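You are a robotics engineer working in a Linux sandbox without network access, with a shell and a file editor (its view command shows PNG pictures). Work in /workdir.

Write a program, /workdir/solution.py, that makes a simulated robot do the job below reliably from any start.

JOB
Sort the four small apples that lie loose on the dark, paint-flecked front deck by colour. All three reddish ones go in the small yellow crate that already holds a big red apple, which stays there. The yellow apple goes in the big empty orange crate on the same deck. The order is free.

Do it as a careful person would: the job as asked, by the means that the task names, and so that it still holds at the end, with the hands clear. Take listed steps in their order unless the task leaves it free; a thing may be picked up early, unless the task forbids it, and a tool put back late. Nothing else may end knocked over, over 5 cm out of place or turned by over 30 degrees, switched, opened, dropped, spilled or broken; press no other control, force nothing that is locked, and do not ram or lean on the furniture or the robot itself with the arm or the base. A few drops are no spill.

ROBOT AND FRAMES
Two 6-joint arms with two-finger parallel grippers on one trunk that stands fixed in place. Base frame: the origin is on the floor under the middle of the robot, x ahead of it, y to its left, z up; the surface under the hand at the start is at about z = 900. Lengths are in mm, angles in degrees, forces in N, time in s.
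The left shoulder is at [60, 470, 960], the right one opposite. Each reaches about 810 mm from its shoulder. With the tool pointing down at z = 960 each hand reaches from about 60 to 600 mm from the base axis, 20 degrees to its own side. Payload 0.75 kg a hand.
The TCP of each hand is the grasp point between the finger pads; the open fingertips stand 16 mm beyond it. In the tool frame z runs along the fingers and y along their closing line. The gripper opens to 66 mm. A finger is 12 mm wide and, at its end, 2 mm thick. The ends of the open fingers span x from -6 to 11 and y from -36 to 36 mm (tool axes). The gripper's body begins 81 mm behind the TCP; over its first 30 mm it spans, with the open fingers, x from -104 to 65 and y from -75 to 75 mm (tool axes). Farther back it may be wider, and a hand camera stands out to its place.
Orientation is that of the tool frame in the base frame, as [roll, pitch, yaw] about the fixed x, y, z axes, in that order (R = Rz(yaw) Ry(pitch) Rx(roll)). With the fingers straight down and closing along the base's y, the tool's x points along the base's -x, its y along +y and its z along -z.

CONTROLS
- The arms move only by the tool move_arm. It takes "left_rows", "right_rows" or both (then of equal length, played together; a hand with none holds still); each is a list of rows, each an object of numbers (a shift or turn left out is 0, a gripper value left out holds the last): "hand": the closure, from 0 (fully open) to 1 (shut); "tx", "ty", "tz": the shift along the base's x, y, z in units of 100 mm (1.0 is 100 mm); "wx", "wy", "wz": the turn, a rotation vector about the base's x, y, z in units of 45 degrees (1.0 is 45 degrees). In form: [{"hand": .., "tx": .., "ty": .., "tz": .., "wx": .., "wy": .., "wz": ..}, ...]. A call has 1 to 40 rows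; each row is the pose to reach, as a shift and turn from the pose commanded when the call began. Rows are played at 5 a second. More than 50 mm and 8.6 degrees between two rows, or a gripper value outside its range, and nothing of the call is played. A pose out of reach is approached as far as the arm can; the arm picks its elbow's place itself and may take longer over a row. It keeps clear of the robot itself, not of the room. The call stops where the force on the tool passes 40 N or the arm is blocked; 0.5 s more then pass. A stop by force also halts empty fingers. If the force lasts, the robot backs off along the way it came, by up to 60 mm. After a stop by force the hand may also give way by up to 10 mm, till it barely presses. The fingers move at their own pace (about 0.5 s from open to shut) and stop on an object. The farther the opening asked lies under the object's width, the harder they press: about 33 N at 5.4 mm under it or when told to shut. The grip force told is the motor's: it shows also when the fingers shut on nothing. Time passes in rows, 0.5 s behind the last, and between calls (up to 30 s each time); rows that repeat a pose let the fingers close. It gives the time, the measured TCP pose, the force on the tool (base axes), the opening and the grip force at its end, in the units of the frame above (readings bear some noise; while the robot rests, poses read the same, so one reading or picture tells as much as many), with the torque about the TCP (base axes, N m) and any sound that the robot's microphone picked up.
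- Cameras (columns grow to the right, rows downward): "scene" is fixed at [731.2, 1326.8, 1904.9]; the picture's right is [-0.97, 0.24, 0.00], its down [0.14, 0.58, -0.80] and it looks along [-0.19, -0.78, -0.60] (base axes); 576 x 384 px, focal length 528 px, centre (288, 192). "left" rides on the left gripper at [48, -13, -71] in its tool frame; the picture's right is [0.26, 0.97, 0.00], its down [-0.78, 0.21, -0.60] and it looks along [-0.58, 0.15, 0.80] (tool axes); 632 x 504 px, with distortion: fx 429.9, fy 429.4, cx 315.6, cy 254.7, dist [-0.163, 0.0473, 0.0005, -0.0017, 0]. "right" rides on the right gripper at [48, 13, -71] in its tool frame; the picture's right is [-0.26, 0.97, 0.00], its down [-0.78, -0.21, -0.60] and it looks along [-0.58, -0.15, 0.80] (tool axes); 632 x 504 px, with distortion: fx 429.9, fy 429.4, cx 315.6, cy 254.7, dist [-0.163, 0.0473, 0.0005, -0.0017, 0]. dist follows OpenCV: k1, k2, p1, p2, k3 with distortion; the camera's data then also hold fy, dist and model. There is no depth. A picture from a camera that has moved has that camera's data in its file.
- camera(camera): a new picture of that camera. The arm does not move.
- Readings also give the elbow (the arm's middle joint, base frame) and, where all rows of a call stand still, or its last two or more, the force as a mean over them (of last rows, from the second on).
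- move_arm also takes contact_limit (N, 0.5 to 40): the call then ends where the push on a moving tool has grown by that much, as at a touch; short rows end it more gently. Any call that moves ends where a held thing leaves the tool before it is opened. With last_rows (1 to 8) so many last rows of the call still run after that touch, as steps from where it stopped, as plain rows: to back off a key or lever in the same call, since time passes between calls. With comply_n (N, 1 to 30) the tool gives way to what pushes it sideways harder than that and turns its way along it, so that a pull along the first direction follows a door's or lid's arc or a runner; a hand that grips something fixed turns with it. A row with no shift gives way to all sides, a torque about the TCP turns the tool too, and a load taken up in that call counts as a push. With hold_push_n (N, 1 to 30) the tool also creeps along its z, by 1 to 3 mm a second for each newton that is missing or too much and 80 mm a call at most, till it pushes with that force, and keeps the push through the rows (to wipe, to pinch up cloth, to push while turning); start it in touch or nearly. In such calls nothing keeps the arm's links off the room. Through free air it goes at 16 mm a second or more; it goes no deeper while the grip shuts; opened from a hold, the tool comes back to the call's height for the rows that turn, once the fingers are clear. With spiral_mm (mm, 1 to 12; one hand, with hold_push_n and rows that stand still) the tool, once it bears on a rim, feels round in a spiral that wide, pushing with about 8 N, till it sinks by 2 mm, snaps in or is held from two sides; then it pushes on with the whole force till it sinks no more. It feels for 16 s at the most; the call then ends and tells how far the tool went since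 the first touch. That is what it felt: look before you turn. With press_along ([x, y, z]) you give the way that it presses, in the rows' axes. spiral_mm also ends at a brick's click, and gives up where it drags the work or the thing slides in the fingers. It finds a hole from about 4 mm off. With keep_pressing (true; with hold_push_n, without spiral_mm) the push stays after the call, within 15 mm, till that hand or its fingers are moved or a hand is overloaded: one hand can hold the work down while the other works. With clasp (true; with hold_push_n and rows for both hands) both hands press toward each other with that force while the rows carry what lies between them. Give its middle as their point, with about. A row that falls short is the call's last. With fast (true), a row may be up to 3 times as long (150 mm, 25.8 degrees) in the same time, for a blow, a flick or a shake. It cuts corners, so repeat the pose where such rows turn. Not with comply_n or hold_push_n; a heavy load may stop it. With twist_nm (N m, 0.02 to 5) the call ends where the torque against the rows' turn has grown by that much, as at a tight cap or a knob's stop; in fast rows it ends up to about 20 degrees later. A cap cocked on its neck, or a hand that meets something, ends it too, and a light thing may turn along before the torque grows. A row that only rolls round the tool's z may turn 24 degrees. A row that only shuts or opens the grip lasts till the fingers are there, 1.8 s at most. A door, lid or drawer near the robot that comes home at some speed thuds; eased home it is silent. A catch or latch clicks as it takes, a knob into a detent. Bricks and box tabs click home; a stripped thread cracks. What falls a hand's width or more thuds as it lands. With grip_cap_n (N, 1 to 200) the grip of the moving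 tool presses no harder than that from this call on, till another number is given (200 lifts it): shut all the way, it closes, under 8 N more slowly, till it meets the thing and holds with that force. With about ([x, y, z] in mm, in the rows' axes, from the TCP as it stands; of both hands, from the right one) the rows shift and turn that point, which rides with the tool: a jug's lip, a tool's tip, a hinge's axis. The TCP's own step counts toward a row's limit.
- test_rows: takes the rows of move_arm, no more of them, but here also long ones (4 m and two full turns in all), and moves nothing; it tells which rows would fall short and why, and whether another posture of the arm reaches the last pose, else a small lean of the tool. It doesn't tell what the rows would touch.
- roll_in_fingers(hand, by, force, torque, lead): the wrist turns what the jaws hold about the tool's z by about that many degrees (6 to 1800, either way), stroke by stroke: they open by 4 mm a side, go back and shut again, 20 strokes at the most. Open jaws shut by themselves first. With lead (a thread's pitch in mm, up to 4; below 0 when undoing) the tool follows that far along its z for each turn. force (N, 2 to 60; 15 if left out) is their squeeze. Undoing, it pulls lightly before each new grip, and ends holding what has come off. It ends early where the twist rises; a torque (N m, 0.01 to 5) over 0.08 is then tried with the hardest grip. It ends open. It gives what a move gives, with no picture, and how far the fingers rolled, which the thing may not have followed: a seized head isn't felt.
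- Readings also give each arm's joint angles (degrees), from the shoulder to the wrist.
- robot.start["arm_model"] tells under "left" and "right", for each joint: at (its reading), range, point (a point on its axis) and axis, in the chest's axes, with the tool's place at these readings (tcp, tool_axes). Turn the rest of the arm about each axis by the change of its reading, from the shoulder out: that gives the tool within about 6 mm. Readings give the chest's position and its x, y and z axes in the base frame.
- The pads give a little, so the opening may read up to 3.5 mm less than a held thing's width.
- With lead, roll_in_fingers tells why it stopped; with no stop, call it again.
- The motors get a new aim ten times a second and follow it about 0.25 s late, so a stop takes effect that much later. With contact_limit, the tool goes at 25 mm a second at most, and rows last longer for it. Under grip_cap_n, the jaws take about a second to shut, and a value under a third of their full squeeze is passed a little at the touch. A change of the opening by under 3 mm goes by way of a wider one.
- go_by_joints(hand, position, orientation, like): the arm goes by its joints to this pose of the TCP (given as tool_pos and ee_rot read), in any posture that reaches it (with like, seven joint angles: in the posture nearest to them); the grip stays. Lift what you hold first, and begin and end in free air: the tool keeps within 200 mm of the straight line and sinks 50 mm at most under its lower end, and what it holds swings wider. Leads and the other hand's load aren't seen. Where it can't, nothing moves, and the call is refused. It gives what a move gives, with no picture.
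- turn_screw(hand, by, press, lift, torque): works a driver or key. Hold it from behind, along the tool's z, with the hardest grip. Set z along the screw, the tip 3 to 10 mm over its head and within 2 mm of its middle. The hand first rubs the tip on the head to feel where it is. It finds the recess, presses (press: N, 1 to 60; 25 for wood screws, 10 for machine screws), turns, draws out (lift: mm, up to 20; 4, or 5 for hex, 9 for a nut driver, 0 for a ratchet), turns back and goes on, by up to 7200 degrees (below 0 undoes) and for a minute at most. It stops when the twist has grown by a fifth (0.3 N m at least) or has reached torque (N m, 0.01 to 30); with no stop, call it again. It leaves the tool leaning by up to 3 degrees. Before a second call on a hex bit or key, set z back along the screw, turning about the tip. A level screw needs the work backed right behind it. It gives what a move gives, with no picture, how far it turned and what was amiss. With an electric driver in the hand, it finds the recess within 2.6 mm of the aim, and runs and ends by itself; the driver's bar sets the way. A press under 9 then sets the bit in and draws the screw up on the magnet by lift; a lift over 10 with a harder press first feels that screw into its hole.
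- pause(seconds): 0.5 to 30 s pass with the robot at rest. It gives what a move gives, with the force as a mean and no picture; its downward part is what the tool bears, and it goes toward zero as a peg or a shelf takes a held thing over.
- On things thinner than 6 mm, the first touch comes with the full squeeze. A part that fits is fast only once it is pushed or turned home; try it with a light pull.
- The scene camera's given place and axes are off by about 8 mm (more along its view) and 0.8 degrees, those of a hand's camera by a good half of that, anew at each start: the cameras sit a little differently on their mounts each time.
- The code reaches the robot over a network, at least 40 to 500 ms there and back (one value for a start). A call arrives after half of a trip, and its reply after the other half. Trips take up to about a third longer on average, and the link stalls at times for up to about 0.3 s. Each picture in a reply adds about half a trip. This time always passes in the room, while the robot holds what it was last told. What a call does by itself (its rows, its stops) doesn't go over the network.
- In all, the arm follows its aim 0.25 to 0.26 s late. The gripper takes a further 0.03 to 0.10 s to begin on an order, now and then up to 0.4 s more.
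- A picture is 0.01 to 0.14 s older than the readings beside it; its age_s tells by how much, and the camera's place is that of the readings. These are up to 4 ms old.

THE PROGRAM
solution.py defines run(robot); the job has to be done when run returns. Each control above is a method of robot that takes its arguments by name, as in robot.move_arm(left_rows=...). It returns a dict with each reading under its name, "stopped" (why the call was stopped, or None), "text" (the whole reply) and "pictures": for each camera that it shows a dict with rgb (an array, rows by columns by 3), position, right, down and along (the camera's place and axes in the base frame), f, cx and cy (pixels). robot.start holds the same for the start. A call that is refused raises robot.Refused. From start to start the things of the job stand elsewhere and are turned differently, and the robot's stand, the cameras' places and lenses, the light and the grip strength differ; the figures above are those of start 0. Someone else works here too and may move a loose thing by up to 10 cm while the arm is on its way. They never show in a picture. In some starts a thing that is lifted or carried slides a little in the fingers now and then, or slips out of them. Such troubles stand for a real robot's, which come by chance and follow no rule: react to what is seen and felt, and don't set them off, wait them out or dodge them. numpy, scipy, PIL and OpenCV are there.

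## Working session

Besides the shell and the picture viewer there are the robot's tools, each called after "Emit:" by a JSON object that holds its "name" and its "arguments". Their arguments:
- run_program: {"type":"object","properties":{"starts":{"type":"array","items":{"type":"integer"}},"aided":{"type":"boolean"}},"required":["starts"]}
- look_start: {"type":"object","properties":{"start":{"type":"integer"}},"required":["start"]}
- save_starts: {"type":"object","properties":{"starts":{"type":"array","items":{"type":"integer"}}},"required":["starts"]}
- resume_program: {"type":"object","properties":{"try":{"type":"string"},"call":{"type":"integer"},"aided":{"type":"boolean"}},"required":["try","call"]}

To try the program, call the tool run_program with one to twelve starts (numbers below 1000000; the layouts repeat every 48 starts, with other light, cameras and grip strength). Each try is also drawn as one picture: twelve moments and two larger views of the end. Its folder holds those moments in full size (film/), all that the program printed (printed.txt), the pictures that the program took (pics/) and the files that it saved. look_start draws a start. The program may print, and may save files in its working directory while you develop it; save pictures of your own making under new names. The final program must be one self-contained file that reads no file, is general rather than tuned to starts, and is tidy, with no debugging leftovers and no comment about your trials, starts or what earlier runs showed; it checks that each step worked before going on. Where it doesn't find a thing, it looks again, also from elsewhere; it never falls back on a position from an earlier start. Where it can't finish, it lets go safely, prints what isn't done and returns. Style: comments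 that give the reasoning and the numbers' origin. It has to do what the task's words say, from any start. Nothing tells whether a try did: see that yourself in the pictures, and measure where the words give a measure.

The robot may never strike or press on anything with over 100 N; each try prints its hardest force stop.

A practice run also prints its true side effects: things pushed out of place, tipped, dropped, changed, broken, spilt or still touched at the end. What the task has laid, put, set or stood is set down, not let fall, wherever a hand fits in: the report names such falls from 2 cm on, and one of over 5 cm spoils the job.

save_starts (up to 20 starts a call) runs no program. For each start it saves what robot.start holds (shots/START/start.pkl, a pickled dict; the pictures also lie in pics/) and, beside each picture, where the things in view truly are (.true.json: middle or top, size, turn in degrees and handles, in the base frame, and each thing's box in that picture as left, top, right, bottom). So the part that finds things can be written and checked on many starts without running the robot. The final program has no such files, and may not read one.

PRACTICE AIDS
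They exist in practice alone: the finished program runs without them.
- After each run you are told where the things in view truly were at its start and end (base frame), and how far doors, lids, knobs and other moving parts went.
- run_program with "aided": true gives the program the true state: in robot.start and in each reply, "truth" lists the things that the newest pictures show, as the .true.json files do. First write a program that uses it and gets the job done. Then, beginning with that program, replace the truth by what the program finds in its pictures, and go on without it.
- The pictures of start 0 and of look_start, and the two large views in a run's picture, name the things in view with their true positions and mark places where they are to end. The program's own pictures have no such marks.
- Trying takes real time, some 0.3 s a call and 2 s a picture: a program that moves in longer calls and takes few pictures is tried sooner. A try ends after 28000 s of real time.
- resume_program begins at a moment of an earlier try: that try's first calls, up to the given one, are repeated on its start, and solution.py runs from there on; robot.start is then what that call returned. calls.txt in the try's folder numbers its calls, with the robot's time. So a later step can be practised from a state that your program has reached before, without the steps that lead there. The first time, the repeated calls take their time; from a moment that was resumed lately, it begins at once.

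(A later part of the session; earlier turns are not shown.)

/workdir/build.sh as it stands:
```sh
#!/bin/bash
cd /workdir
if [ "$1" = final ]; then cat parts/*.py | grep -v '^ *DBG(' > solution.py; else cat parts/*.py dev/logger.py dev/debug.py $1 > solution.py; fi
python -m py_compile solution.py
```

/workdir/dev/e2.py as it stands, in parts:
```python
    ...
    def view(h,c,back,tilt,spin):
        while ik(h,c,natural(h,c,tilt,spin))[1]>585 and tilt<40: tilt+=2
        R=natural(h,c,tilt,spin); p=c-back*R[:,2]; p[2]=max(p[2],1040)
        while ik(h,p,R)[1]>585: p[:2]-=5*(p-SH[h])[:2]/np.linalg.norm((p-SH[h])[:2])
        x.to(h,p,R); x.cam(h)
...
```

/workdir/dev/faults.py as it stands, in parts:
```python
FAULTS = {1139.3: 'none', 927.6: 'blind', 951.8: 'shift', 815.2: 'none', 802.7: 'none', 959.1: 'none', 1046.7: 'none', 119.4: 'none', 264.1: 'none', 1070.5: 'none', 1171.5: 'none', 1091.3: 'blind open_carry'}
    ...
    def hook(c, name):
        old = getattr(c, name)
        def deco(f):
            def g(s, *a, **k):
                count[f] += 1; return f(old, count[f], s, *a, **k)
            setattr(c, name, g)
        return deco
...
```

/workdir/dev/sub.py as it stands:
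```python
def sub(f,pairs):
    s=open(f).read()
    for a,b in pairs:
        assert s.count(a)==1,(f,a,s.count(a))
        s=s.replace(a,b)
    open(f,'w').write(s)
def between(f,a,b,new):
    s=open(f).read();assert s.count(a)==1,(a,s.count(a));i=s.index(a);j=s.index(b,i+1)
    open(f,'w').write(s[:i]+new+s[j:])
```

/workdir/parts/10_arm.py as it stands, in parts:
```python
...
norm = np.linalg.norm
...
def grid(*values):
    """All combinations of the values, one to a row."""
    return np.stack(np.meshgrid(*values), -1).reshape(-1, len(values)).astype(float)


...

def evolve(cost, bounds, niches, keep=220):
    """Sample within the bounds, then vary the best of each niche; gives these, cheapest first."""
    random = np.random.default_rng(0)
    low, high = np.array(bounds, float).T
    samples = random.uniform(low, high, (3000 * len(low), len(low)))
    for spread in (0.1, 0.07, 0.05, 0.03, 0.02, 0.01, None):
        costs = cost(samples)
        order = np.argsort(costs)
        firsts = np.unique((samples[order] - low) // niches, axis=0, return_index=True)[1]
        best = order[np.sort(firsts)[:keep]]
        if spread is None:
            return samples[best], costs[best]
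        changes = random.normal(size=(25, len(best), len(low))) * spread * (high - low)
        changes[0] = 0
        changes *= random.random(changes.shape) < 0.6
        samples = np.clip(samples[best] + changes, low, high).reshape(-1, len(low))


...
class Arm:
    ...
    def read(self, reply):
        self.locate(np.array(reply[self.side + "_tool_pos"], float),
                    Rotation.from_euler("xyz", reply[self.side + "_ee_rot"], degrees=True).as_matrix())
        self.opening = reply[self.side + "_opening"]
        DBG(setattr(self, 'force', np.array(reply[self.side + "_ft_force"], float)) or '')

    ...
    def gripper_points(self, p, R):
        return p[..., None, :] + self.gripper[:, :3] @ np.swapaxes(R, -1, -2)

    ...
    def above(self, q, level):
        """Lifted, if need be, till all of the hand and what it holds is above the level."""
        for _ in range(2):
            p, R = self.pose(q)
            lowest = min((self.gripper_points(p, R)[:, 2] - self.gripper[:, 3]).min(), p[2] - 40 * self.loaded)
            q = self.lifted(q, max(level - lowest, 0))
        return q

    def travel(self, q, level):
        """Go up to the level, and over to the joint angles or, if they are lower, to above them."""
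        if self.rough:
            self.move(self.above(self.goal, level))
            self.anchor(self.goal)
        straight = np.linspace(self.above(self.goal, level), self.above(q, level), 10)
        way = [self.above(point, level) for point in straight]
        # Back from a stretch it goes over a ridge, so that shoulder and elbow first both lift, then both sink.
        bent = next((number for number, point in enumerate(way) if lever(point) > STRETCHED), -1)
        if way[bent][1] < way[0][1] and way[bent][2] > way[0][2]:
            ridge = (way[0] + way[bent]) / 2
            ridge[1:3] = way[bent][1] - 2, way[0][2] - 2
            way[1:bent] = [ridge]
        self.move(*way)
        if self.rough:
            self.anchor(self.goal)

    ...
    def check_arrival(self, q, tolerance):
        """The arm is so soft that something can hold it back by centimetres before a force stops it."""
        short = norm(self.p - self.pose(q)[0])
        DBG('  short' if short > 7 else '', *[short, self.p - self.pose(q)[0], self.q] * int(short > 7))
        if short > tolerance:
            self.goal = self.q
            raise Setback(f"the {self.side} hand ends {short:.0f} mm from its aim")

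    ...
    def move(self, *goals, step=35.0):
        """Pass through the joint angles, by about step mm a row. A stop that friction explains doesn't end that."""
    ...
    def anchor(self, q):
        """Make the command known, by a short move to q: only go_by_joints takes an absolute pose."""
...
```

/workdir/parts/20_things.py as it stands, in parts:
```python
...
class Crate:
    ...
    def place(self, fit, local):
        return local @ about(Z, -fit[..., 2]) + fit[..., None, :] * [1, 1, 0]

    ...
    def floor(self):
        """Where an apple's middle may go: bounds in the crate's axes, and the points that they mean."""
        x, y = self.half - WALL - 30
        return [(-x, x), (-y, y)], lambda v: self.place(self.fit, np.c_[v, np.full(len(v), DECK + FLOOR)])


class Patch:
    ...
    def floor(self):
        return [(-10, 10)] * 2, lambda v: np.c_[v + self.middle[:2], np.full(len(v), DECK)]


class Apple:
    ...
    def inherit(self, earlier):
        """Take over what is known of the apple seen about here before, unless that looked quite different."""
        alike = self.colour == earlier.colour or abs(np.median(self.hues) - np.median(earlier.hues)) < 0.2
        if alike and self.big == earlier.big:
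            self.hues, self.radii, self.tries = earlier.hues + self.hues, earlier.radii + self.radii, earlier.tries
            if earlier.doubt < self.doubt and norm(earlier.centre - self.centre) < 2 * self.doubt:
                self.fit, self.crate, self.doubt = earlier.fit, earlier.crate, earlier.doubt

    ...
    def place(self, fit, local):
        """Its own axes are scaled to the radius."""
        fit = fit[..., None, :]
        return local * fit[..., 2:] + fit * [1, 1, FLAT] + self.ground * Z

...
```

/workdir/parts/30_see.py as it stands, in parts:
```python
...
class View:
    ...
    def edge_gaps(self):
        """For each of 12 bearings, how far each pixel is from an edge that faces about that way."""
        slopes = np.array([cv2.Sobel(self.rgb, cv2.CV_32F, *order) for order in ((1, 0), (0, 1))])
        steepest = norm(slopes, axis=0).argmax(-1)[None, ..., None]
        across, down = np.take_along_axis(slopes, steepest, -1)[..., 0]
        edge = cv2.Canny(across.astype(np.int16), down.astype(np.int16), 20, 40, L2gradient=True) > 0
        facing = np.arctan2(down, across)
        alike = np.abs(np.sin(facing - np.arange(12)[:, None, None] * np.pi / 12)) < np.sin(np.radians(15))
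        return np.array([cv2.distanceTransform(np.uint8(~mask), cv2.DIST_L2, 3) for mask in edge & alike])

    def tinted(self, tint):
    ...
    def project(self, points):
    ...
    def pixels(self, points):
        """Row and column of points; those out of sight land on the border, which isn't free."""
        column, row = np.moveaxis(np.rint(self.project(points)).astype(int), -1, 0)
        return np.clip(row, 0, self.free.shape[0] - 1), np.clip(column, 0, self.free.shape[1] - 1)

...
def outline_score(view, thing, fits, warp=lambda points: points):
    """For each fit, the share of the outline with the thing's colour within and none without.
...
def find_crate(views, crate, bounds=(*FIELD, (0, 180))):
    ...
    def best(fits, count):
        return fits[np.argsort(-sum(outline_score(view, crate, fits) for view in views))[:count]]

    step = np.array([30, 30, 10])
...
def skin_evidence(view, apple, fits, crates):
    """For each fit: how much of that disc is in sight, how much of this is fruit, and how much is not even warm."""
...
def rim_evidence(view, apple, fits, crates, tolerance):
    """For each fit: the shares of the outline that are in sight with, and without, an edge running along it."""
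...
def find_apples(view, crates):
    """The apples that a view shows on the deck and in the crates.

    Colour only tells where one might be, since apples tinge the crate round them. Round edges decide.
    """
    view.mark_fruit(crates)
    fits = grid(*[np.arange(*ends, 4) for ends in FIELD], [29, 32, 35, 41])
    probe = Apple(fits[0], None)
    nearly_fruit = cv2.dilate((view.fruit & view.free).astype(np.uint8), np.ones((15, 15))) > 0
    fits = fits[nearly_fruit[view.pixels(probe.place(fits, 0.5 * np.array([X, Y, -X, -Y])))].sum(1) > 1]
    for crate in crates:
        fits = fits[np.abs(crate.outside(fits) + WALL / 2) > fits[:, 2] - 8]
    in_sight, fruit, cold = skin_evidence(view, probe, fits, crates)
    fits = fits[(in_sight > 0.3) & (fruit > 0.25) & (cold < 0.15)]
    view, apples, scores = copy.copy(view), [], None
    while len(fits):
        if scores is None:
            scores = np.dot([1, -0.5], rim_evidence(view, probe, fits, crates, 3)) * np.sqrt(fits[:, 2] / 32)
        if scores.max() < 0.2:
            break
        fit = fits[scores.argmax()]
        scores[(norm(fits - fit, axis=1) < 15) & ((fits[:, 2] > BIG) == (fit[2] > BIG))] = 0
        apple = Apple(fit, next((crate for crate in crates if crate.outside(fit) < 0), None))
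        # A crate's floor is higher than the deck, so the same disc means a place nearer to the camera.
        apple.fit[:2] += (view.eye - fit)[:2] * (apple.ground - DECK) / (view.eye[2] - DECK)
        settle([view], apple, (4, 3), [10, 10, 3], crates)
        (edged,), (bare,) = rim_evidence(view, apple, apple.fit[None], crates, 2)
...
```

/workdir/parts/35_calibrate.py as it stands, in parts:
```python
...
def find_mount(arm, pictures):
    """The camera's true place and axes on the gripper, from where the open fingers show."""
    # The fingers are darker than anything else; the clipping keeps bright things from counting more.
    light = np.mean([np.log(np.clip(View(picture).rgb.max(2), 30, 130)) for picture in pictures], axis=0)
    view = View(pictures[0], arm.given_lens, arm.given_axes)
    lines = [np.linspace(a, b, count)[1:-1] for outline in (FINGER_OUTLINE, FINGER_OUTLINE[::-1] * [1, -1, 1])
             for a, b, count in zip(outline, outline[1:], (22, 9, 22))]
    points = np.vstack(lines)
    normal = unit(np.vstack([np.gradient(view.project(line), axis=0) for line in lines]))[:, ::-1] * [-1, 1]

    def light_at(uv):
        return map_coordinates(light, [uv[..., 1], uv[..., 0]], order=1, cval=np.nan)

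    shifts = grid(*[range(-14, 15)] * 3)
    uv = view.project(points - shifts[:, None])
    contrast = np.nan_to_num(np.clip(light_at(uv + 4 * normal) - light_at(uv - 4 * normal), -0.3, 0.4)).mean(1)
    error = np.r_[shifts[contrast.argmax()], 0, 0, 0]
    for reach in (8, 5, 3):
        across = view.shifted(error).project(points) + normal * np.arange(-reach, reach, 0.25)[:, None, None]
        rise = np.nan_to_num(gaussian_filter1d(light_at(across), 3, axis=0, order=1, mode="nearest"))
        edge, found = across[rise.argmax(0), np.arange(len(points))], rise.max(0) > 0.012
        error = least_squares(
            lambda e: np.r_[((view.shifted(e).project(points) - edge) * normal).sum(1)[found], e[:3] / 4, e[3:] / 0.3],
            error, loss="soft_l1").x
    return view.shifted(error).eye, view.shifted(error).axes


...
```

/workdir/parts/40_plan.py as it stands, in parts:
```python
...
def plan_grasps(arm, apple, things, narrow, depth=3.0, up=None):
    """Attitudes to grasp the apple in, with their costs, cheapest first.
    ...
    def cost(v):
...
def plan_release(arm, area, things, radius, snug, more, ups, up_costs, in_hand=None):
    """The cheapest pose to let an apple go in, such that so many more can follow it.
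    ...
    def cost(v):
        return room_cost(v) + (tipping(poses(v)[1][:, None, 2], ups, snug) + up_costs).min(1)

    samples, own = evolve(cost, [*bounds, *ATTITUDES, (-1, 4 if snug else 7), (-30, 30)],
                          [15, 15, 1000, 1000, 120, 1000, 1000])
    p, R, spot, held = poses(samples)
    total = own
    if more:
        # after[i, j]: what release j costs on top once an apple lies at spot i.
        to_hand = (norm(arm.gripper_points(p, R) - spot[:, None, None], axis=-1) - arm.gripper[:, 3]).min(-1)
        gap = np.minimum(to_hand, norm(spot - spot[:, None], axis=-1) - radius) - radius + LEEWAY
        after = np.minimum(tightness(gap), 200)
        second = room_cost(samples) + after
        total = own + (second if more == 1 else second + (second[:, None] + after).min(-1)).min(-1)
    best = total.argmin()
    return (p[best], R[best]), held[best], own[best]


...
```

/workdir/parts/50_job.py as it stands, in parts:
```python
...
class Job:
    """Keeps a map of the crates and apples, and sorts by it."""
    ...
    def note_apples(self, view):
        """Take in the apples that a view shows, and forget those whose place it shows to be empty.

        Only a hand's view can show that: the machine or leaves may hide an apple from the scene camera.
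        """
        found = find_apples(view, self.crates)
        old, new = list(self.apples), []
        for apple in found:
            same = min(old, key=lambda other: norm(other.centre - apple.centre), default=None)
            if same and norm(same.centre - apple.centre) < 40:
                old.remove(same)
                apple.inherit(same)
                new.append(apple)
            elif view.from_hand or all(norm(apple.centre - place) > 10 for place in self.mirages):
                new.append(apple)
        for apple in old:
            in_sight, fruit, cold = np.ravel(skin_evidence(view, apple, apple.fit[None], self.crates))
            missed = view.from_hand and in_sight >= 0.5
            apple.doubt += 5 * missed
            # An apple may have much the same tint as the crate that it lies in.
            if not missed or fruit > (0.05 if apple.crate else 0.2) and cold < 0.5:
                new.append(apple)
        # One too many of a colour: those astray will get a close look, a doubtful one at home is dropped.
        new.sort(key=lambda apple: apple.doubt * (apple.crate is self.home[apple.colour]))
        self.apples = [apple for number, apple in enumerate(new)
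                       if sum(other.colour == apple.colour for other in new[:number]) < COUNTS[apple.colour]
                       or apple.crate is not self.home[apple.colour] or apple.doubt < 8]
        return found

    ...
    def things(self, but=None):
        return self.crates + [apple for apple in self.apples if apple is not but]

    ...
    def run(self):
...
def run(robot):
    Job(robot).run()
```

```bash
cd /workdir && cat > dev/replay.py <<'E'
# replays a logged run through the parts, measuring memory peaks per function
import sys;sys.path.insert(0,'/workdir/dev')
import load as L,pickle,tracemalloc,resource,time,numpy as np
log,_=pickle.load(open(f'/workdir/runs/{sys.argv[1]}/log.pkl','rb'));del _
print('rss after load',resource.getrusage(0).ru_maxrss//1024)
class R:
    class Refused(Exception):pass
    start=log[0][2];i=0;dev=0
    def __getattr__(s,n):
        def f(**k):
            R.i+=1;m,kk,o=log[R.i];assert m==n,(R.i,m,n)
            for key in k:
                if 'rows' in key:
                    assert len(k[key])==len(kk[key]),R.i;R.dev=max(R.dev,max(abs(v-kk[key][-1][a]) for a,v in k[key][-1].items()))
            return o
        return f
peaks={};cpu={}
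def wrap(n):
    f=getattr(L,n)
    def g(*a,**k):
        base=tracemalloc.get_traced_memory()[0];tracemalloc.reset_peak();t=time.process_time();r=f(*a,**k);cpu[n]=cpu.get(n,0)+time.process_time()-t
        peaks[n]=max(peaks.get(n,(0,0)),((tracemalloc.get_traced_memory()[1]-base)>>20,base>>20));return r
    setattr(L,n,g)
for n in 'find_crate find_apples find_held find_mount align plan_grasps plan_release plan_look'.split():wrap(n)
if len(sys.argv)>2:tracemalloc.start()
L.run(R());print(peaks,{k:round(v) for k,v in cpu.items()},'dev',R.dev,'rss',resource.getrusage(0).ru_maxrss//1024,'cpu',time.process_time())
E
python dev/replay.py 018_start31 t & python dev/replay.py 018_start25 t; wait
```

```text
rss after load 146
the left hand ends 31 mm from its aim
rss after load 146Traceback (most recent call last):
  File "/workdir/parts/50_job.py", line 330, in carry
    self.lower(arm, hold, place, more * (place is goal))
    ~~~~~~~~~~^^^^^^^^^^^^^^^^^^^^^^^^^^^^^^^^^^^^^^^^^^
  File "/workdir/parts/50_job.py", line 360, in lower
    self.go(arm, q)
    ~~~~~~~^^^^^^^^
  File "/workdir/parts/50_job.py", line 63, in go
    arm.travel(q, self.level(arm.p, arm.pose(q)[0]))
    ~~~~~~~~~~^^^^^^^^^^^^^^^^^^^^^^^^^^^^^^^^^^^^^^
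  File "/workdir/parts/10_arm.py", line 264, in travel
    self.move(*way)
    ~~~~~~~~~^^^^^^
  File "/workdir/parts/10_arm.py", line 296, in move
    return self.check_arrival(self.goal, 30 if self.rough else 20)
           ~~~~~~~~~~~~~~~~~~^^^^^^^^^^^^^^^^^^^^^^^^^^^^^^^^^^^^^
  File "/workdir/parts/10_arm.py", line 280, in check_arrival
    raise Setback(f"the {self.side} hand ends {short:.0f} mm from its aim")
load.Setback: the left hand ends 31 mm from its aim

During handling of the above exception, another exception occurred:

Traceback (most recent call last):
  File "/workdir/dev/replay.py", line 26, in <module>
    L.run(R());print(peaks,{k:round(v) for k,v in cpu.items()},'dev',R.dev,'rss',resource.getrusage(0).ru_maxrss//1024,'cpu',time.process_time())
    ~~~~~^^^^^
  File "/workdir/parts/50_job.py", line 451, in run
    Job(robot).run()
    ~~~~~~~~~~~~~~^^
  File "/workdir/parts/50_job.py", line 436, in run
    self.transfer(apple)
    ~~~~~~~~~~~~~^^^^^^^
  File "/workdir/parts/50_job.py", line 270, in transfer
    self.carry(arm, apple, goal, more)
    ~~~~~~~~~~^^^^^^^^^^^^^^^^^^^^^^^^
  File "/workdir/parts/50_job.py", line 335, in carry
    arm.grip(0)
    ~~~~~~~~^^^
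  File "/workdir/parts/10_arm.py", line 284, in grip
    if all(self.send([{"hand": 1 - opening / OPEN}]) for _ in range(5)):
       ~~~^^^^^^^^^^^^^^^^^^^^^^^^^^^^^^^^^^^^^^^^^^^^^^^^^^^^^^^^^^^^^
  File "/workdir/parts/10_arm.py", line 284, in <genexpr>
    if all(self.send([{"hand": 1 - opening / OPEN}]) for _ in range(5)):
           ~~~~~~~~~^^^^^^^^^^^^^^^^^^^^^^^^^^^^^^^^
  File "/workdir/parts/10_arm.py", line 335, in send
    reply = self.robot.move_arm(**{self.side + "_rows": rows})
  File "/workdir/dev/replay.py", line 11, in f
    R.i+=1;m,kk,o=log[R.i];assert m==n,(R.i,m,n)
                                  ^^^^
AssertionError: (54, 'camera', 'move_arm')
Traceback (most recent call last):
  File "/workdir/dev/replay.py", line 26, in <module>
    L.run(R());print(peaks,{k:round(v) for k,v in cpu.items()},'dev',R.dev,'rss',resource.getrusage(0).ru_maxrss//1024,'cpu',time.process_time())
    ~~~~~^^^^^
  File "/workdir/parts/50_job.py", line 451, in run
    Job(robot).run()
    ~~~~~~~~~~~~~~^^
  File "/workdir/parts/50_job.py", line 436, in run
    self.transfer(apple)
    ~~~~~~~~~~~~~^^^^^^^
  File "/workdir/parts/50_job.py", line 270, in transfer
    self.carry(arm, apple, goal, more)
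    ~~~~~~~~~~^^^^^^^^^^^^^^^^^^^^^^^^
  File "/workdir/parts/50_job.py", line 330, in carry
    self.lower(arm, hold, place, more * (place is goal))
    ~~~~~~~~~~^^^^^^^^^^^^^^^^^^^^^^^^^^^^^^^^^^^^^^^^^^
  File "/workdir/parts/50_job.py", line 360, in lower
    self.go(arm, q)
    ~~~~~~~^^^^^^^^
  File "/workdir/parts/50_job.py", line 63, in go
    arm.travel(q, self.level(arm.p, arm.pose(q)[0]))
    ~~~~~~~~~~^^^^^^^^^^^^^^^^^^^^^^^^^^^^^^^^^^^^^^
  File "/workdir/parts/10_arm.py", line 264, in travel
    self.move(*way)
    ~~~~~~~~~^^^^^^
  File "/workdir/parts/10_arm.py", line 294, in move
    stopped = self.play(way)
  File "/workdir/parts/10_arm.py", line 328, in play
    stopped = self.send([dict(zip(ROW_KEYS, np.r_[(p - p0) / 100, turn_between(R0, R) / 45].tolist()))
  File "/workdir/parts/10_arm.py", line 335, in send
    reply = self.robot.move_arm(**{self.side + "_rows": rows})
  File "/workdir/dev/replay.py", line 14, in f
    assert len(k[key])==len(kk[key]),R.i;R.dev=max(R.dev,max(abs(v-kk[key][-1][a]) for a,v in k[key][-1].items()))
           ^^^^^^^^^^^^^^^^^^^^^^^^^
AssertionError: 59
```

```bash
cd /workdir && python - <<'E'
s=open('dev/replay.py').read()
s=s.replace("L.run(R());print","""job=L.Job(R())
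try: job.run()
except AssertionError as e: print('diverged',e)
a=[a for a in job.apples if a.colour=='red'][0];arm=job.arms[1];th=job.things(but=a)
A,c=L.plan_grasps(arm,a,th,None);L.plan_release(arm,job.crates[0].floor(),th,a.girth,False,2,A[:,2],c)
print""")
open('dev/replay.py','w').write(s)
E
python dev/replay.py 018_start31 t & python dev/replay.py 018_start25 t; wait
```

```text
rss after load 147
diverged 59
{'find_crate': (39, 50), 'find_apples': (353, 4), 'plan_look': (63, 4), 'find_mount': (217, 4), 'align': (56, 50), 'plan_grasps': (93, 10), 'plan_release': (245, 4), 'find_held': (81, 10)} {'find_crate': 4, 'find_apples': 19, 'plan_look': 1, 'find_mount': 2, 'align': 41, 'plan_grasps': 8, 'plan_release': 7, 'find_held': 0} dev 1.1945635599059257 rss 525 cpu 83.777974213
rss after load 147
the left hand ends 31 mm from its aim
diverged (54, 'camera', 'move_arm')
{'find_crate': (38, 50), 'find_apples': (348, 8), 'plan_look': (63, 4), 'find_mount': (217, 4), 'align': (56, 50), 'plan_grasps': (87, 4), 'plan_release': (245, 4), 'find_held': (81, 10)} {'find_crate': 5, 'find_apples': 22, 'plan_look': 1, 'find_mount': 2, 'align': 38, 'plan_grasps': 7, 'plan_release': 7, 'find_held': 0} dev 0.1996903304124853 rss 531 cpu 84.236542746
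```

```bash
cd /workdir && python - <<'E'
import sys; sys.path.insert(0,'dev')
from sub import *
sub('parts/10_arm.py',[
('''def evolve(cost''','''def in_batches(function, rows, size=500):
    """The function's values for all rows, a few at a time: all at once would take hundreds of megabytes."""
    return np.concatenate([function(batch) for batch in np.array_split(rows, len(rows) // size + 1)], -1)


def evolve(cost'''),
('costs = cost(samples)','costs = in_batches(cost, samples)'),
('''        if self.rough:
            self.move(self.above(self.goal, level))
            self.anchor(self.goal)
''','''        if self.rough:
            with contextlib.suppress(Setback):  # a command that is off is no reason not to put it right
                self.move(self.above(self.goal, level))
            self.anchor(self.goal)
'''),
('''        if short > tolerance:
''','''        # Friction leaves a free hand within 10 mm. Beyond that, it may be the command that is off.
        self.rough |= short > 11
        if short > tolerance:
''')])
sub('parts/30_see.py',[
('''        facing = np.arctan2(down, across)
        alike = np.abs(np.sin(facing - np.arange(12)[:, None, None] * np.pi / 12)) < np.sin(np.radians(15))
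        return np.array([cv2.distanceTransform(np.uint8(~mask), cv2.DIST_L2, 3) for mask in edge & alike])
''','''        facing = np.arctan2(down, across)
        alike = [np.abs(np.sin(facing - number * np.pi / 12)) < np.sin(np.pi / 12) for number in range(12)]
        return np.array([cv2.distanceTransform(np.uint8(~mask), cv2.DIST_L2, 3) for mask in edge & alike])
'''),
('''        return fits[np.argsort(-sum(outline_score(view, crate, fits) for view in views))[:count]]
''','''        scores = in_batches(lambda some: sum(outline_score(view, crate, some) for view in views), fits)
        return fits[np.argsort(-scores)[:count]]
'''),
('''    fits = fits[nearly_fruit[view.pixels(probe.place(fits, 0.5 * np.array([X, Y, -X, -Y])))].sum(1) > 1]
''','''    cross = 0.5 * np.array([X, Y, -X, -Y])
    fits = fits[in_batches(lambda some: nearly_fruit[view.pixels(probe.place(some, cross))].sum(1), fits) > 1]
'''),
('in_sight, fruit, cold = skin_evidence(view, probe, fits, crates)','in_sight, fruit, cold = in_batches(lambda some: skin_evidence(view, probe, some, crates), fits)'),
('''            scores = np.dot([1, -0.5], rim_evidence(view, probe, fits, crates, 3)) * np.sqrt(fits[:, 2] / 32)
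''','''            evidence = in_batches(lambda some: rim_evidence(view, probe, some, crates, 3), fits)
            scores = np.dot([1, -0.5], evidence) * np.sqrt(fits[:, 2] / 32)
''')])
sub('parts/35_calibrate.py',[
('''    shifts = grid(*[range(-14, 15)] * 3)
    uv = view.project(points - shifts[:, None])
    contrast = np.nan_to_num(np.clip(light_at(uv + 4 * normal) - light_at(uv - 4 * normal), -0.3, 0.4)).mean(1)
    error = np.r_[shifts[contrast.argmax()], 0, 0, 0]
''','''    def contrast(shifts):
        uv = view.project(points - shifts[:, None])
        return np.nan_to_num(np.clip(light_at(uv + 4 * normal) - light_at(uv - 4 * normal), -0.3, 0.4)).mean(1)

    shifts = grid(*[range(-14, 15)] * 3)
    error = np.r_[shifts[in_batches(contrast, shifts).argmax()], 0, 0, 0]
''')])
sub('parts/40_plan.py',[
('''        to_hand = (norm(arm.gripper_points(p, R) - spot[:, None, None], axis=-1) - arm.gripper[:, 3]).min(-1)
''','''        hands = arm.gripper_points(p, R)
        to_hand = np.array([(norm(hands - lying, axis=-1) - arm.gripper[:, 3]).min(-1) for lying in spot])
'''),
('''        total = own + (second if more == 1 else second + (second[:, None] + after).min(-1)).min(-1)
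''','''        third = np.array([(row + after).min(-1) for row in second]) if more > 1 else 0
        total = own + (second + third).min(-1)
''')])
sub('parts/50_job.py',[
('''                apple.inherit(same)
                new.append(apple)
''','''                apple.inherit(same)
                # To the scene camera, a part of the big apple can look like a whole small one.
                new.append(same if same.big and not apple.big and not view.from_hand else apple)
''')])
E
python dev/replay.py 018_start31 t & python dev/replay.py 018_start25 ; wait; cat dev/dettest.py | head -40
```

```text
rss after load 146
diverged 59
{'find_crate': (0, 0), 'find_apples': (0, 0), 'plan_look': (0, 0), 'find_mount': (0, 0), 'align': (0, 0), 'plan_grasps': (0, 0), 'plan_release': (0, 0), 'find_held': (0, 0)} {'find_crate': 6, 'find_apples': 15, 'plan_look': 1, 'find_mount': 1, 'align': 26, 'plan_grasps': 9, 'plan_release': 6, 'find_held': 0} dev 1.1945635599059257 rss 268 cpu 65.28881587
rss after load 146
the left hand ends 31 mm from its aim
diverged (54, 'camera', 'move_arm')
{'find_crate': (9, 50), 'find_apples': (48, 56), 'plan_look': (2, 4), 'find_mount': (12, 4), 'align': (7, 50), 'plan_grasps': (4, 10), 'plan_release': (6, 4), 'find_held': (56, 10)} {'find_crate': 7, 'find_apples': 23, 'plan_look': 2, 'find_mount': 1, 'align': 51, 'plan_grasps': 7, 'plan_release': 6, 'find_held': 0} dev 0.1996903304124853 rss 270 cpu 98.695086788
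exec(open('/workdir/dev/load.py').read())
def check(v,C,T,tag,verbose=False):
    t0=time.time();F=find_apples(v,C);dt=time.time()-t0;_,A=from_truth(T);bad=False;used=set()
    for a in F:
        b=min(A,key=lambda b:norm(b.fit[:2]-a.fit[:2]));e=a.fit-b.fit
        wrong=norm(e)>(40 if v.is_scene else 15) or a.colour!=b.colour;bad|=wrong
        if not wrong:used.add(id(b))
        if wrong or verbose:print(tag,'WRONG' if wrong else 'ok',a.colour,a.crate and a.crate.colour,b.t['size'][0],e,(a.ev*100).round(),'doubt %.1f'%a.doubt)
    for b in A:
        if id(b) not in used and b.t['centre'][2]<950:
            b.crate=next((c for c in C if c.outside(b.fit)<0),None);vis=skin_evidence(v,b,b.fit[None],C)[0][0]
            if vis>.6:bad=True;print(tag,'MISS',b.t['size'][0],b.crate and b.crate.colour,'%.2f'%vis)
    return F,bad,dt
if __name__=='__main__':
    ims=[];ts=[]
    for run in sys.argv[1:]:
        if run=='scenes':
            for s in range(20):
                d,T=shot(s);C,A=from_truth(T);v=View(d['pictures']['scene']);v.is_scene=True;C=list(C.values())
                for h in('left','right'):v.hide(Arm(Fake(d),h).limbs())
                for c in C:c.fit,sh=find_crate([v],c,[*FIELD,(0,200)])
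                F,bad,dt=check(v,C,T,'S%d'%s);ts.append(dt)
                if bad:ims.append(cv2.resize(show(v,C+F),(632,504)))
            continue
        for v in views_of(run)[1]:
            F,bad,dt=check(v,v.C,v.T,'%s#%d%s'%(run,v.n,'s' if v.is_scene else 'h'));ts.append(dt)
            if bad:ims.append(cv2.putText(cv2.resize(show(v,v.C+F),(632,504)),'%s#%d'%(run,v.n),(5,20),0,.6,(255,255,255),2))
    print('time',np.mean(ts),np.max(ts),len(ts))
    if ims:cv2.imwrite('g.png',util.grid(ims[:9],3))
```

```bash
cd /workdir && cat dev/mkfaults.py | head -70; rm -f runs/00*/log.pkl runs/01[0-4]*/log.pkl; du -sh runs
```

```text
import sys,pickle
F={}
for a in sys.argv[1:]:
    s,f=a.split(':');F[round(float(pickle.load(open(f'shots/{s}/start.pkl','rb'))['pictures']['scene']['position'][0]),1)]=f.replace(',',' ')
open('dev/faults.py','w').write('\nFAULTS = %r\n'%F+open('dev/faults_t.py').read())
5.6G	runs
```

```bash
cd /workdir && cat dev/faults_t.py
```

```text
_run2 = run
def run(robot):
    key = round(robot.start['pictures']['scene']['position'][0], 1)
    fault = FAULTS[min(FAULTS, key=lambda k: abs(k - key))].split(); print('FAULT', fault)
    saved = [(c, n, getattr(c, n)) for c in (Job, Arm) for n in list(vars(c)) if callable(getattr(c, n))]
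    count = Counter()
    def hook(c, name):
        old = getattr(c, name)
        def deco(f):
            def g(s, *a, **k):
                count[f] += 1; return f(old, count[f], s, *a, **k)
            setattr(c, name, g)
        return deco
    mv = robot.move_arm; pending = []
    class R:
        start = robot.start; Refused = robot.Refused
        def __getattr__(s, n): return getattr(robot, n)
        def move_arm(s, **k):
            if pending:
                what = pending.pop(0); rows = next(iter(k.values()))
                if what == 'weak':
                    mv(**{next(iter(k)): [dict(hand=1)]}, grip_cap_n=1); pending.insert(0, 'strong')
                elif what == 'strong': k['grip_cap_n'] = 200
                elif what == 'open':
                    for r in rows[len(rows) // 4:len(rows) // 4 + 3]: r['hand'] = 0
                    rows[-1]['hand'] = 1
            return mv(**k)
        def camera(s, camera):
            o = robot.camera(camera=camera)
            if camera == 'scene' and 'blind' in fault: o['pictures']['scene']['rgb'] = o['pictures']['scene']['rgb'] * 0 + 60
            return o
    @hook(Job, 'carry')
    def _(old, n, s, arm, apple, goal, more):
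        if 'weak_lift' in fault and n in (1, 3): pending.append('weak')
        if 'weak_carry' in fault and n in (1, 3): pending.extend(['', 'weak'])
        if 'open_lift' in fault and n in (1, 3): pending.append('open')
        if 'open_carry' in fault and n in (1, 3): pending.extend(['', 'open'])
        if 'crate' in fault and n in (1, 2, 3): s.shift_crate(goal, goal.fit + [[-50, 70, 8], [-60, -30, -10], [0, 90, 0]][n - 1])
        return old(s, arm, apple, goal, more)
    @hook(Job, 'inspect')
    def _(old, n, s, arm, apple):
        if 'shift' in fault and n in (1, 4): apple.fit = apple.fit + [-70, 30, 0]
        a, v = old(s, arm, apple)
        if 'shift' in fault and n in (2, 5, 7): a.fit = a.fit + [-45, 0, 0]
        return a, v
    @hook(Job, 'transfer')
    def _(old, n, s, apple):
        if 'relay' in fault and n == 1: apple.tries = 2
        return old(s, apple)
    @hook(Arm, 'grip')
    def _(old, n, s, opening):
        old(s, opening)
        if 'jam' in fault and opening == WIDE - 4 and not count['jam']: count['jam'] = 1; old(s, OPEN); s.fake = 1; s.opening = 66
    if 'jam' in fault:
        g = Arm.grip
        def grip(s, opening):
            if opening == 0 and getattr(s, 'fake', 0): s.fake = 0; return
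            g(s, opening)
        Arm.grip = grip
    try: _run2(R())
    finally:
        for c, n, f in saved: setattr(c, n, f)
```

```bash
cd /workdir && python - <<'E'
import sys; sys.path.insert(0,'dev')
from sub import *
sub('dev/faults_t.py',[
("""    fault = FAULTS[min(FAULTS, key=lambda k: abs(k - key))].split()""","""    fault = FAULTS.get(key, 'none').split()"""),
("""                elif what == 'open':
""","""                elif what == 'offset':
                    mv(**{next(iter(k)): [dict(tz=0.0)]}); o = mv(**k); return mv(**{next(iter(k)): [dict(tz=-0.22)]})
                elif what == 'open':
"""),
("""        return old(s, arm, apple, goal, more)
""","""        if 'offset' in fault and n == 3: pending.extend(['', 'offset'])
        return old(s, arm, apple, goal, more)
    @hook(Job, 'let_go')
    def _(old, n, s, *a):
        old(s, *a)
        if 'offset' in fault and n in (1, 2): pending.append('offset')
    @hook(Job, 'pick')
    def _(old, n, s, *a):
        if 'offset' in fault and n == 4: pending.append('offset')
        return old(s, *a)
""")])
E
python dev/mkfaults.py 98:offset 107:offset 101:open_lift 104:shift && ./build.sh dev/faults.py; (for i in $(seq 400); do free -m | awk '/Mem/{print $3}'; sleep 3; done > /tmp/mem.txt &)
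```

```text
(no output)
```

Emit:
{"name": "run_program", "arguments": {"starts": [98,107,101,104,24,193,72,120,74,75,289,337], "aided": true}}

```text
start 98: the program ran to its end; ended at 398 s after 184 calls; force stops 0; side effects: none; picture: runs/019_start98/film.png
truly, at the start (base frame, mm): undersized apple middle [412.0, -70.0, 929.0], turned 116.0 degrees; yellow picking crate middle [610.0, -170.0, 942.0], turned 90.0 degrees; undersized apple middle [394.0, -277.0, 929.0], turned -156.0 degrees; undersized apple middle [417.0, -163.0, 931.0], turned 174.0 degrees; undersized apple middle [408.0, 43.0, 927.0], turned 99.0 degrees; crate middle [635.0, 339.0, 950.0], turned 173.0 degrees; apple middle [660.0, -271.0, 945.0], turned 90.0 degrees
truly, at the end (base frame, mm): undersized apple middle [569.0, -237.0, 936.0], turned 46.0 degrees; yellow picking crate middle [610.0, -170.0, 942.0], turned 90.0 degrees; undersized apple middle [593.0, -167.0, 936.0], turned -138.0 degrees; undersized apple middle [628.0, -63.0, 938.0], turned -109.0 degrees; undersized apple middle [509.0, 319.0, 934.0], turned 141.0 degrees; crate middle [635.0, 339.0, 950.0], turned 173.0 degrees; apple middle [660.0, -271.0, 945.0], turned 90.0 degrees
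FAULT ['offset']
the apple has slid by 4 mm in the fingers
the left hand ends 22 mm from its aim
the apple has slid by 4 mm in the fingers
the right hand ends 22 mm from its aim
the right hand ends 24 mm from its aim
the apple has slid by 5 mm in the fingers
All four apples are sorted.

start 107: the program ran to its end; ended at 388 s after 181 calls; force stops 0; side effects: none; picture: runs/019_start107/film.png
truly, at the start (base frame, mm): undersized apple middle [462.0, -11.0, 929.0], turned 83.0 degrees; yellow picking crate middle [692.0, -120.0, 942.0], turned 90.0 degrees; undersized apple middle [454.0, -257.0, 929.0], turned 21.0 degrees; undersized apple middle [465.0, -125.0, 931.0], turned 145.0 degrees; undersized apple middle [484.0, 97.0, 927.0], turned 56.0 degrees; crate middle [664.0, 383.0, 950.0], turned 0.0 degrees; apple middle [742.0, -221.0, 945.0], turned 90.0 degrees
truly, at the end (base frame, mm): undersized apple middle [707.0, -128.0, 936.0], turned 42.0 degrees; yellow picking crate middle [692.0, -120.0, 942.0], turned 90.0 degrees; undersized apple middle [649.0, -114.0, 936.0], turned 150.0 degrees; undersized apple middle [649.0, -204.0, 938.0], turned 25.0 degrees; undersized apple middle [546.0, 435.0, 934.0], turned 97.0 degrees; crate middle [664.0, 383.0, 950.0], turned 0.0 degrees; apple middle [742.0, -221.0, 945.0], turned 90.0 degrees
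FAULT ['offset']
the left hand ends 22 mm from its aim
the right hand ends 26 mm from its aim
All four apples are sorted.

start 101: the program ran to its end; ended at 415 s after 168 calls; force stops 0; side effects: none; picture: runs/019_start101/film.png
truly, at the start (base frame, mm): undersized apple middle [389.0, -129.0, 929.0], turned -7.0 degrees; yellow picking crate middle [646.0, -222.0, 942.0], turned 28.0 degrees; undersized apple middle [377.0, -338.0, 929.0], turned 174.0 degrees; undersized apple middle [378.0, -224.0, 931.0], turned 51.0 degrees; undersized apple middle [370.0, -40.0, 927.0], turned 42.0 degrees; crate middle [622.0, 347.0, 950.0], turned 136.0 degrees; apple middle [580.0, -313.0, 945.0], turned 28.0 degrees
truly, at the end (base frame, mm): undersized apple middle [557.0, -207.0, 936.0], turned -115.0 degrees; yellow picking crate middle [646.0, -222.0, 942.0], turned 28.0 degrees; undersized apple middle [629.0, -248.0, 936.0], turned 180.0 degrees; undersized apple middle [673.0, -171.0, 938.0], turned 69.0 degrees; undersized apple middle [600.0, 393.0, 934.0], turned 92.0 degrees; crate middle [622.0, 347.0, 950.0], turned 136.0 degrees; apple middle [580.0, -313.0, 945.0], turned 28.0 degrees
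FAULT ['open_lift']
the apple has slid by 6 mm in the fingers
the apple has slid by 15 mm in the fingers
All four apples are sorted.

start 104: the program ran to its end; ended at 481 s after 206 calls; force stops 0; side effects: none; picture: runs/019_start104/film.png
truly, at the start (base frame, mm): undersized apple middle [419.0, -142.0, 929.0], turned 174.0 degrees; yellow picking crate middle [633.0, -220.0, 942.0], turned 90.0 degrees; undersized apple middle [447.0, -335.0, 929.0], turned 140.0 degrees; undersized apple middle [423.0, -232.0, 931.0], turned -2.0 degrees; undersized apple middle [426.0, -55.0, 927.0], turned -30.0 degrees; crate middle [571.0, 394.0, 950.0], turned -158.0 degrees; apple middle [683.0, -321.0, 945.0], turned 90.0 degrees
truly, at the end (base frame, mm): undersized apple middle [572.0, -296.0, 936.0], turned 128.0 degrees; yellow picking crate middle [633.0, -220.0, 942.0], turned 90.0 degrees; undersized apple middle [616.0, -232.0, 936.0], turned 169.0 degrees; undersized apple middle [586.0, -153.0, 938.0], turned 27.0 degrees; undersized apple middle [493.0, 365.0, 934.0], turned 13.0 degrees; crate middle [571.0, 394.0, 950.0], turned -158.0 degrees; apple middle [683.0, -321.0, 945.0], turned 90.0 degrees
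FAULT ['shift']
the apple isn't where it was
the apple isn't where it was
the apple isn't where it was
the apple isn't where it was
a closer look doesn't show the same apple
a closer look doesn't show the same apple
a closer look doesn't show the same apple
a closer look doesn't show the same apple
a closer look doesn't show the same apple
a closer look doesn't show the same apple
Not done: a red apple isn't in the yellow crate.

start 24: the program ran to its end; ended at 389 s after 163 calls; force stops 0; side effects: none; picture: runs/019_start24/film.png
truly, at the start (base frame, mm): undersized apple middle [531.0, -66.0, 929.0], turned 66.0 degrees; yellow picking crate middle [732.0, -170.0, 942.0], turned 90.0 degrees; undersized apple middle [544.0, -299.0, 929.0], turned 21.0 degrees; undersized apple middle [522.0, -191.0, 931.0], turned -9.0 degrees; undersized apple middle [538.0, 54.0, 927.0], turned 44.0 degrees; crate middle [654.0, 399.0, 950.0], turned -110.0 degrees; apple middle [782.0, -271.0, 945.0], turned 90.0 degrees
truly, at the end (base frame, mm): undersized apple middle [674.0, -156.0, 936.0], turned 43.0 degrees; yellow picking crate middle [732.0, -170.0, 942.0], turned 90.0 degrees; undersized apple middle [732.0, -172.0, 935.0], turned 52.0 degrees; undersized apple middle [685.0, -255.0, 938.0], turned 23.0 degrees; undersized apple middle [584.0, 327.0, 934.0], turned 72.0 degrees; crate middle [654.0, 399.0, 950.0], turned -110.0 degrees; apple middle [782.0, -271.0, 945.0], turned 90.0 degrees
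FAULT ['none']
All four apples are sorted.

start 193: the program ran to its end; ended at 526 s after 184 calls; force stops 1, the hardest at 40 N; side effects: none; picture: runs/019_start193/film.png
truly, at the start (base frame, mm): undersized apple middle [502.0, -78.0, 929.0], turned 161.0 degrees; yellow picking crate middle [729.0, -170.0, 942.0], turned 90.0 degrees; undersized apple middle [502.0, -302.0, 929.0], turned -71.0 degrees; undersized apple middle [532.0, -169.0, 931.0], turned 6.0 degrees; undersized apple middle [517.0, 39.0, 927.0], turned -83.0 degrees; crate middle [646.0, 463.0, 950.0], turned -179.0 degrees; apple middle [779.0, -271.0, 945.0], turned 90.0 degrees
truly, at the end (base frame, mm): undersized apple middle [727.0, -127.0, 936.0], turned 164.0 degrees; yellow picking crate middle [729.0, -170.0, 942.0], turned 90.0 degrees; undersized apple middle [686.0, -172.0, 936.0], turned -138.0 degrees; undersized apple middle [702.0, -262.0, 938.0], turned 25.0 degrees; undersized apple middle [535.0, 412.0, 934.0], turned -45.0 degrees; crate middle [646.0, 463.0, 950.0], turned -179.0 degrees; apple middle [779.0, -271.0, 945.0], turned 90.0 degrees
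FAULT ['none']
the apple has slid by 9 mm in the fingers
the apple has slid by 4 mm in the fingers
All four apples are sorted.

start 72: the program ran to its end; ended at 402 s after 161 calls; force stops 0; side effects: none; picture: runs/019_start72/film.png
truly, at the start (base frame, mm): undersized apple middle [531.0, -66.0, 929.0], turned 66.0 degrees; yellow picking crate middle [732.0, -170.0, 942.0], turned 90.0 degrees; undersized apple middle [544.0, -299.0, 929.0], turned 21.0 degrees; undersized apple middle [522.0, -191.0, 931.0], turned -9.0 degrees; undersized apple middle [538.0, 54.0, 927.0], turned 44.0 degrees; crate middle [654.0, 399.0, 950.0], turned -110.0 degrees; apple middle [782.0, -271.0, 945.0], turned 90.0 degrees
truly, at the end (base frame, mm): undersized apple middle [730.0, -180.0, 936.0], turned 63.0 degrees; yellow picking crate middle [732.0, -170.0, 942.0], turned 90.0 degrees; undersized apple middle [660.0, -134.0, 937.0], turned 71.0 degrees; undersized apple middle [692.0, -260.0, 938.0], turned 19.0 degrees; undersized apple middle [616.0, 296.0, 934.0], turned 67.0 degrees; crate middle [654.0, 399.0, 950.0], turned -110.0 degrees; apple middle [782.0, -271.0, 945.0], turned 90.0 degrees
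FAULT ['none']
All four apples are sorted.

start 120: the program ran to its end; ended at 366 s after 163 calls; force stops 0; side effects: none; picture: runs/019_start120/film.png
truly, at the start (base frame, mm): undersized apple middle [531.0, -66.0, 929.0], turned 66.0 degrees; yellow picking crate middle [732.0, -170.0, 942.0], turned 90.0 degrees; undersized apple middle [544.0, -299.0, 929.0], turned 21.0 degrees; undersized apple middle [522.0, -191.0, 931.0], turned -9.0 degrees; undersized apple middle [538.0, 54.0, 927.0], turned 44.0 degrees; crate middle [654.0, 399.0, 950.0], turned -110.0 degrees; apple middle [782.0, -271.0, 945.0], turned 90.0 degrees
truly, at the end (base frame, mm): undersized apple middle [746.0, -176.0, 936.0], turned 62.0 degrees; yellow picking crate middle [732.0, -170.0, 942.0], turned 90.0 degrees; undersized apple middle [671.0, -172.0, 936.0], turned 28.0 degrees; undersized apple middle [686.0, -256.0, 938.0], turned 27.0 degrees; undersized apple middle [632.0, 291.0, 934.0], turned 67.0 degrees; crate middle [654.0, 399.0, 950.0], turned -110.0 degrees; apple middle [782.0, -271.0, 945.0], turned 90.0 degrees
FAULT ['none']
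All four apples are sorted.

start 74: the program ran to its end; ended at 376 s after 164 calls; force stops 0; side effects: none; picture: runs/019_start74/film.png
truly, at the start (base frame, mm): undersized apple middle [460.0, -138.0, 929.0], turned -113.0 degrees; yellow picking crate middle [739.0, -207.0, 942.0], turned 70.0 degrees; undersized apple middle [459.0, -311.0, 929.0], turned -98.0 degrees; undersized apple middle [487.0, -230.0, 931.0], turned 90.0 degrees; undersized apple middle [486.0, 85.0, 927.0], turned -17.0 degrees; crate middle [565.0, 356.0, 950.0], turned -171.0 degrees; apple middle [751.0, -319.0, 945.0], turned 70.0 degrees
truly, at the end (base frame, mm): undersized apple middle [739.0, -206.0, 936.0], turned -67.0 degrees; yellow picking crate middle [739.0, -207.0, 942.0], turned 70.0 degrees; undersized apple middle [667.0, -196.0, 936.0], turned -134.0 degrees; undersized apple middle [674.0, -277.0, 938.0], turned 0.0 degrees; undersized apple middle [559.0, 333.0, 934.0], turned 16.0 degrees; crate middle [565.0, 356.0, 950.0], turned -171.0 degrees; apple middle [751.0, -319.0, 945.0], turned 70.0 degrees
FAULT ['none']
All four apples are sorted.

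start 75: the program ran to its end; ended at 383 s after 166 calls; force stops 0; side effects: none; picture: runs/019_start75/film.png
truly, at the start (base frame, mm): undersized apple middle [483.0, -110.0, 929.0], turned -11.0 degrees; yellow picking crate middle [701.0, -220.0, 942.0], turned 90.0 degrees; undersized apple middle [480.0, -345.0, 929.0], turned -86.0 degrees; undersized apple middle [490.0, -243.0, 931.0], turned 78.0 degrees; undersized apple middle [503.0, -19.0, 927.0], turned -13.0 degrees; crate middle [658.0, 331.0, 950.0], turned -176.0 degrees; apple middle [751.0, -321.0, 945.0], turned 90.0 degrees
truly, at the end (base frame, mm): undersized apple middle [656.0, -299.0, 936.0], turned 16.0 degrees; yellow picking crate middle [701.0, -220.0, 942.0], turned 90.0 degrees; undersized apple middle [716.0, -148.0, 936.0], turned -80.0 degrees; undersized apple middle [710.0, -225.0, 938.0], turned 61.0 degrees; undersized apple middle [585.0, 288.0, 934.0], turned 16.0 degrees; crate middle [658.0, 331.0, 950.0], turned -176.0 degrees; apple middle [751.0, -321.0, 945.0], turned 90.0 degrees
FAULT ['none']
All four apples are sorted.

start 289: the program ran to its end; ended at 382 s after 169 calls; force stops 0; side effects: none; picture: runs/019_start289/film.png
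truly, at the start (base frame, mm): undersized apple middle [502.0, -78.0, 929.0], turned 161.0 degrees; yellow picking crate middle [729.0, -170.0, 942.0], turned 90.0 degrees; undersized apple middle [502.0, -302.0, 929.0], turned -71.0 degrees; undersized apple middle [532.0, -169.0, 931.0], turned 6.0 degrees; undersized apple middle [517.0, 39.0, 927.0], turned -83.0 degrees; crate middle [646.0, 463.0, 950.0], turned -179.0 degrees; apple middle [779.0, -271.0, 945.0], turned 90.0 degrees
truly, at the end (base frame, mm): undersized apple middle [727.0, -120.0, 936.0], turned -173.0 degrees; yellow picking crate middle [729.0, -170.0, 942.0], turned 90.0 degrees; undersized apple middle [731.0, -182.0, 936.0], turned -85.0 degrees; undersized apple middle [688.0, -249.0, 938.0], turned 27.0 degrees; undersized apple middle [583.0, 488.0, 934.0], turned -37.0 degrees; crate middle [646.0, 463.0, 950.0], turned -179.0 degrees; apple middle [779.0, -271.0, 945.0], turned 90.0 degrees
FAULT ['none']
the apple has slid by 4 mm in the fingers
All four apples are sorted.

start 337: the program ran to its end; ended at 352 s after 168 calls; force stops 1, the hardest at 40 N; side effects: none; picture: runs/019_start337/film.png
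truly, at the start (base frame, mm): undersized apple middle [502.0, -78.0, 929.0], turned 161.0 degrees; yellow picking crate middle [729.0, -170.0, 942.0], turned 90.0 degrees; undersized apple middle [502.0, -302.0, 929.0], turned -71.0 degrees; undersized apple middle [532.0, -169.0, 931.0], turned 6.0 degrees; undersized apple middle [517.0, 39.0, 927.0], turned -83.0 degrees; crate middle [646.0, 463.0, 950.0], turned -179.0 degrees; apple middle [779.0, -271.0, 945.0], turned 90.0 degrees
truly, at the end (base frame, mm): undersized apple middle [738.0, -179.0, 936.0], turned 168.0 degrees; yellow picking crate middle [729.0, -170.0, 942.0], turned 90.0 degrees; undersized apple middle [657.0, -176.0, 936.0], turned -61.0 degrees; undersized apple middle [701.0, -256.0, 938.0], turned 17.0 degrees; undersized apple middle [617.0, 513.0, 934.0], turned -42.0 degrees; crate middle [646.0, 463.0, 950.0], turned -179.0 degrees; apple middle [779.0, -271.0, 945.0], turned 90.0 degrees
FAULT ['none']
the apple has slid by 5 mm in the fingers
All four apples are sorted.
```

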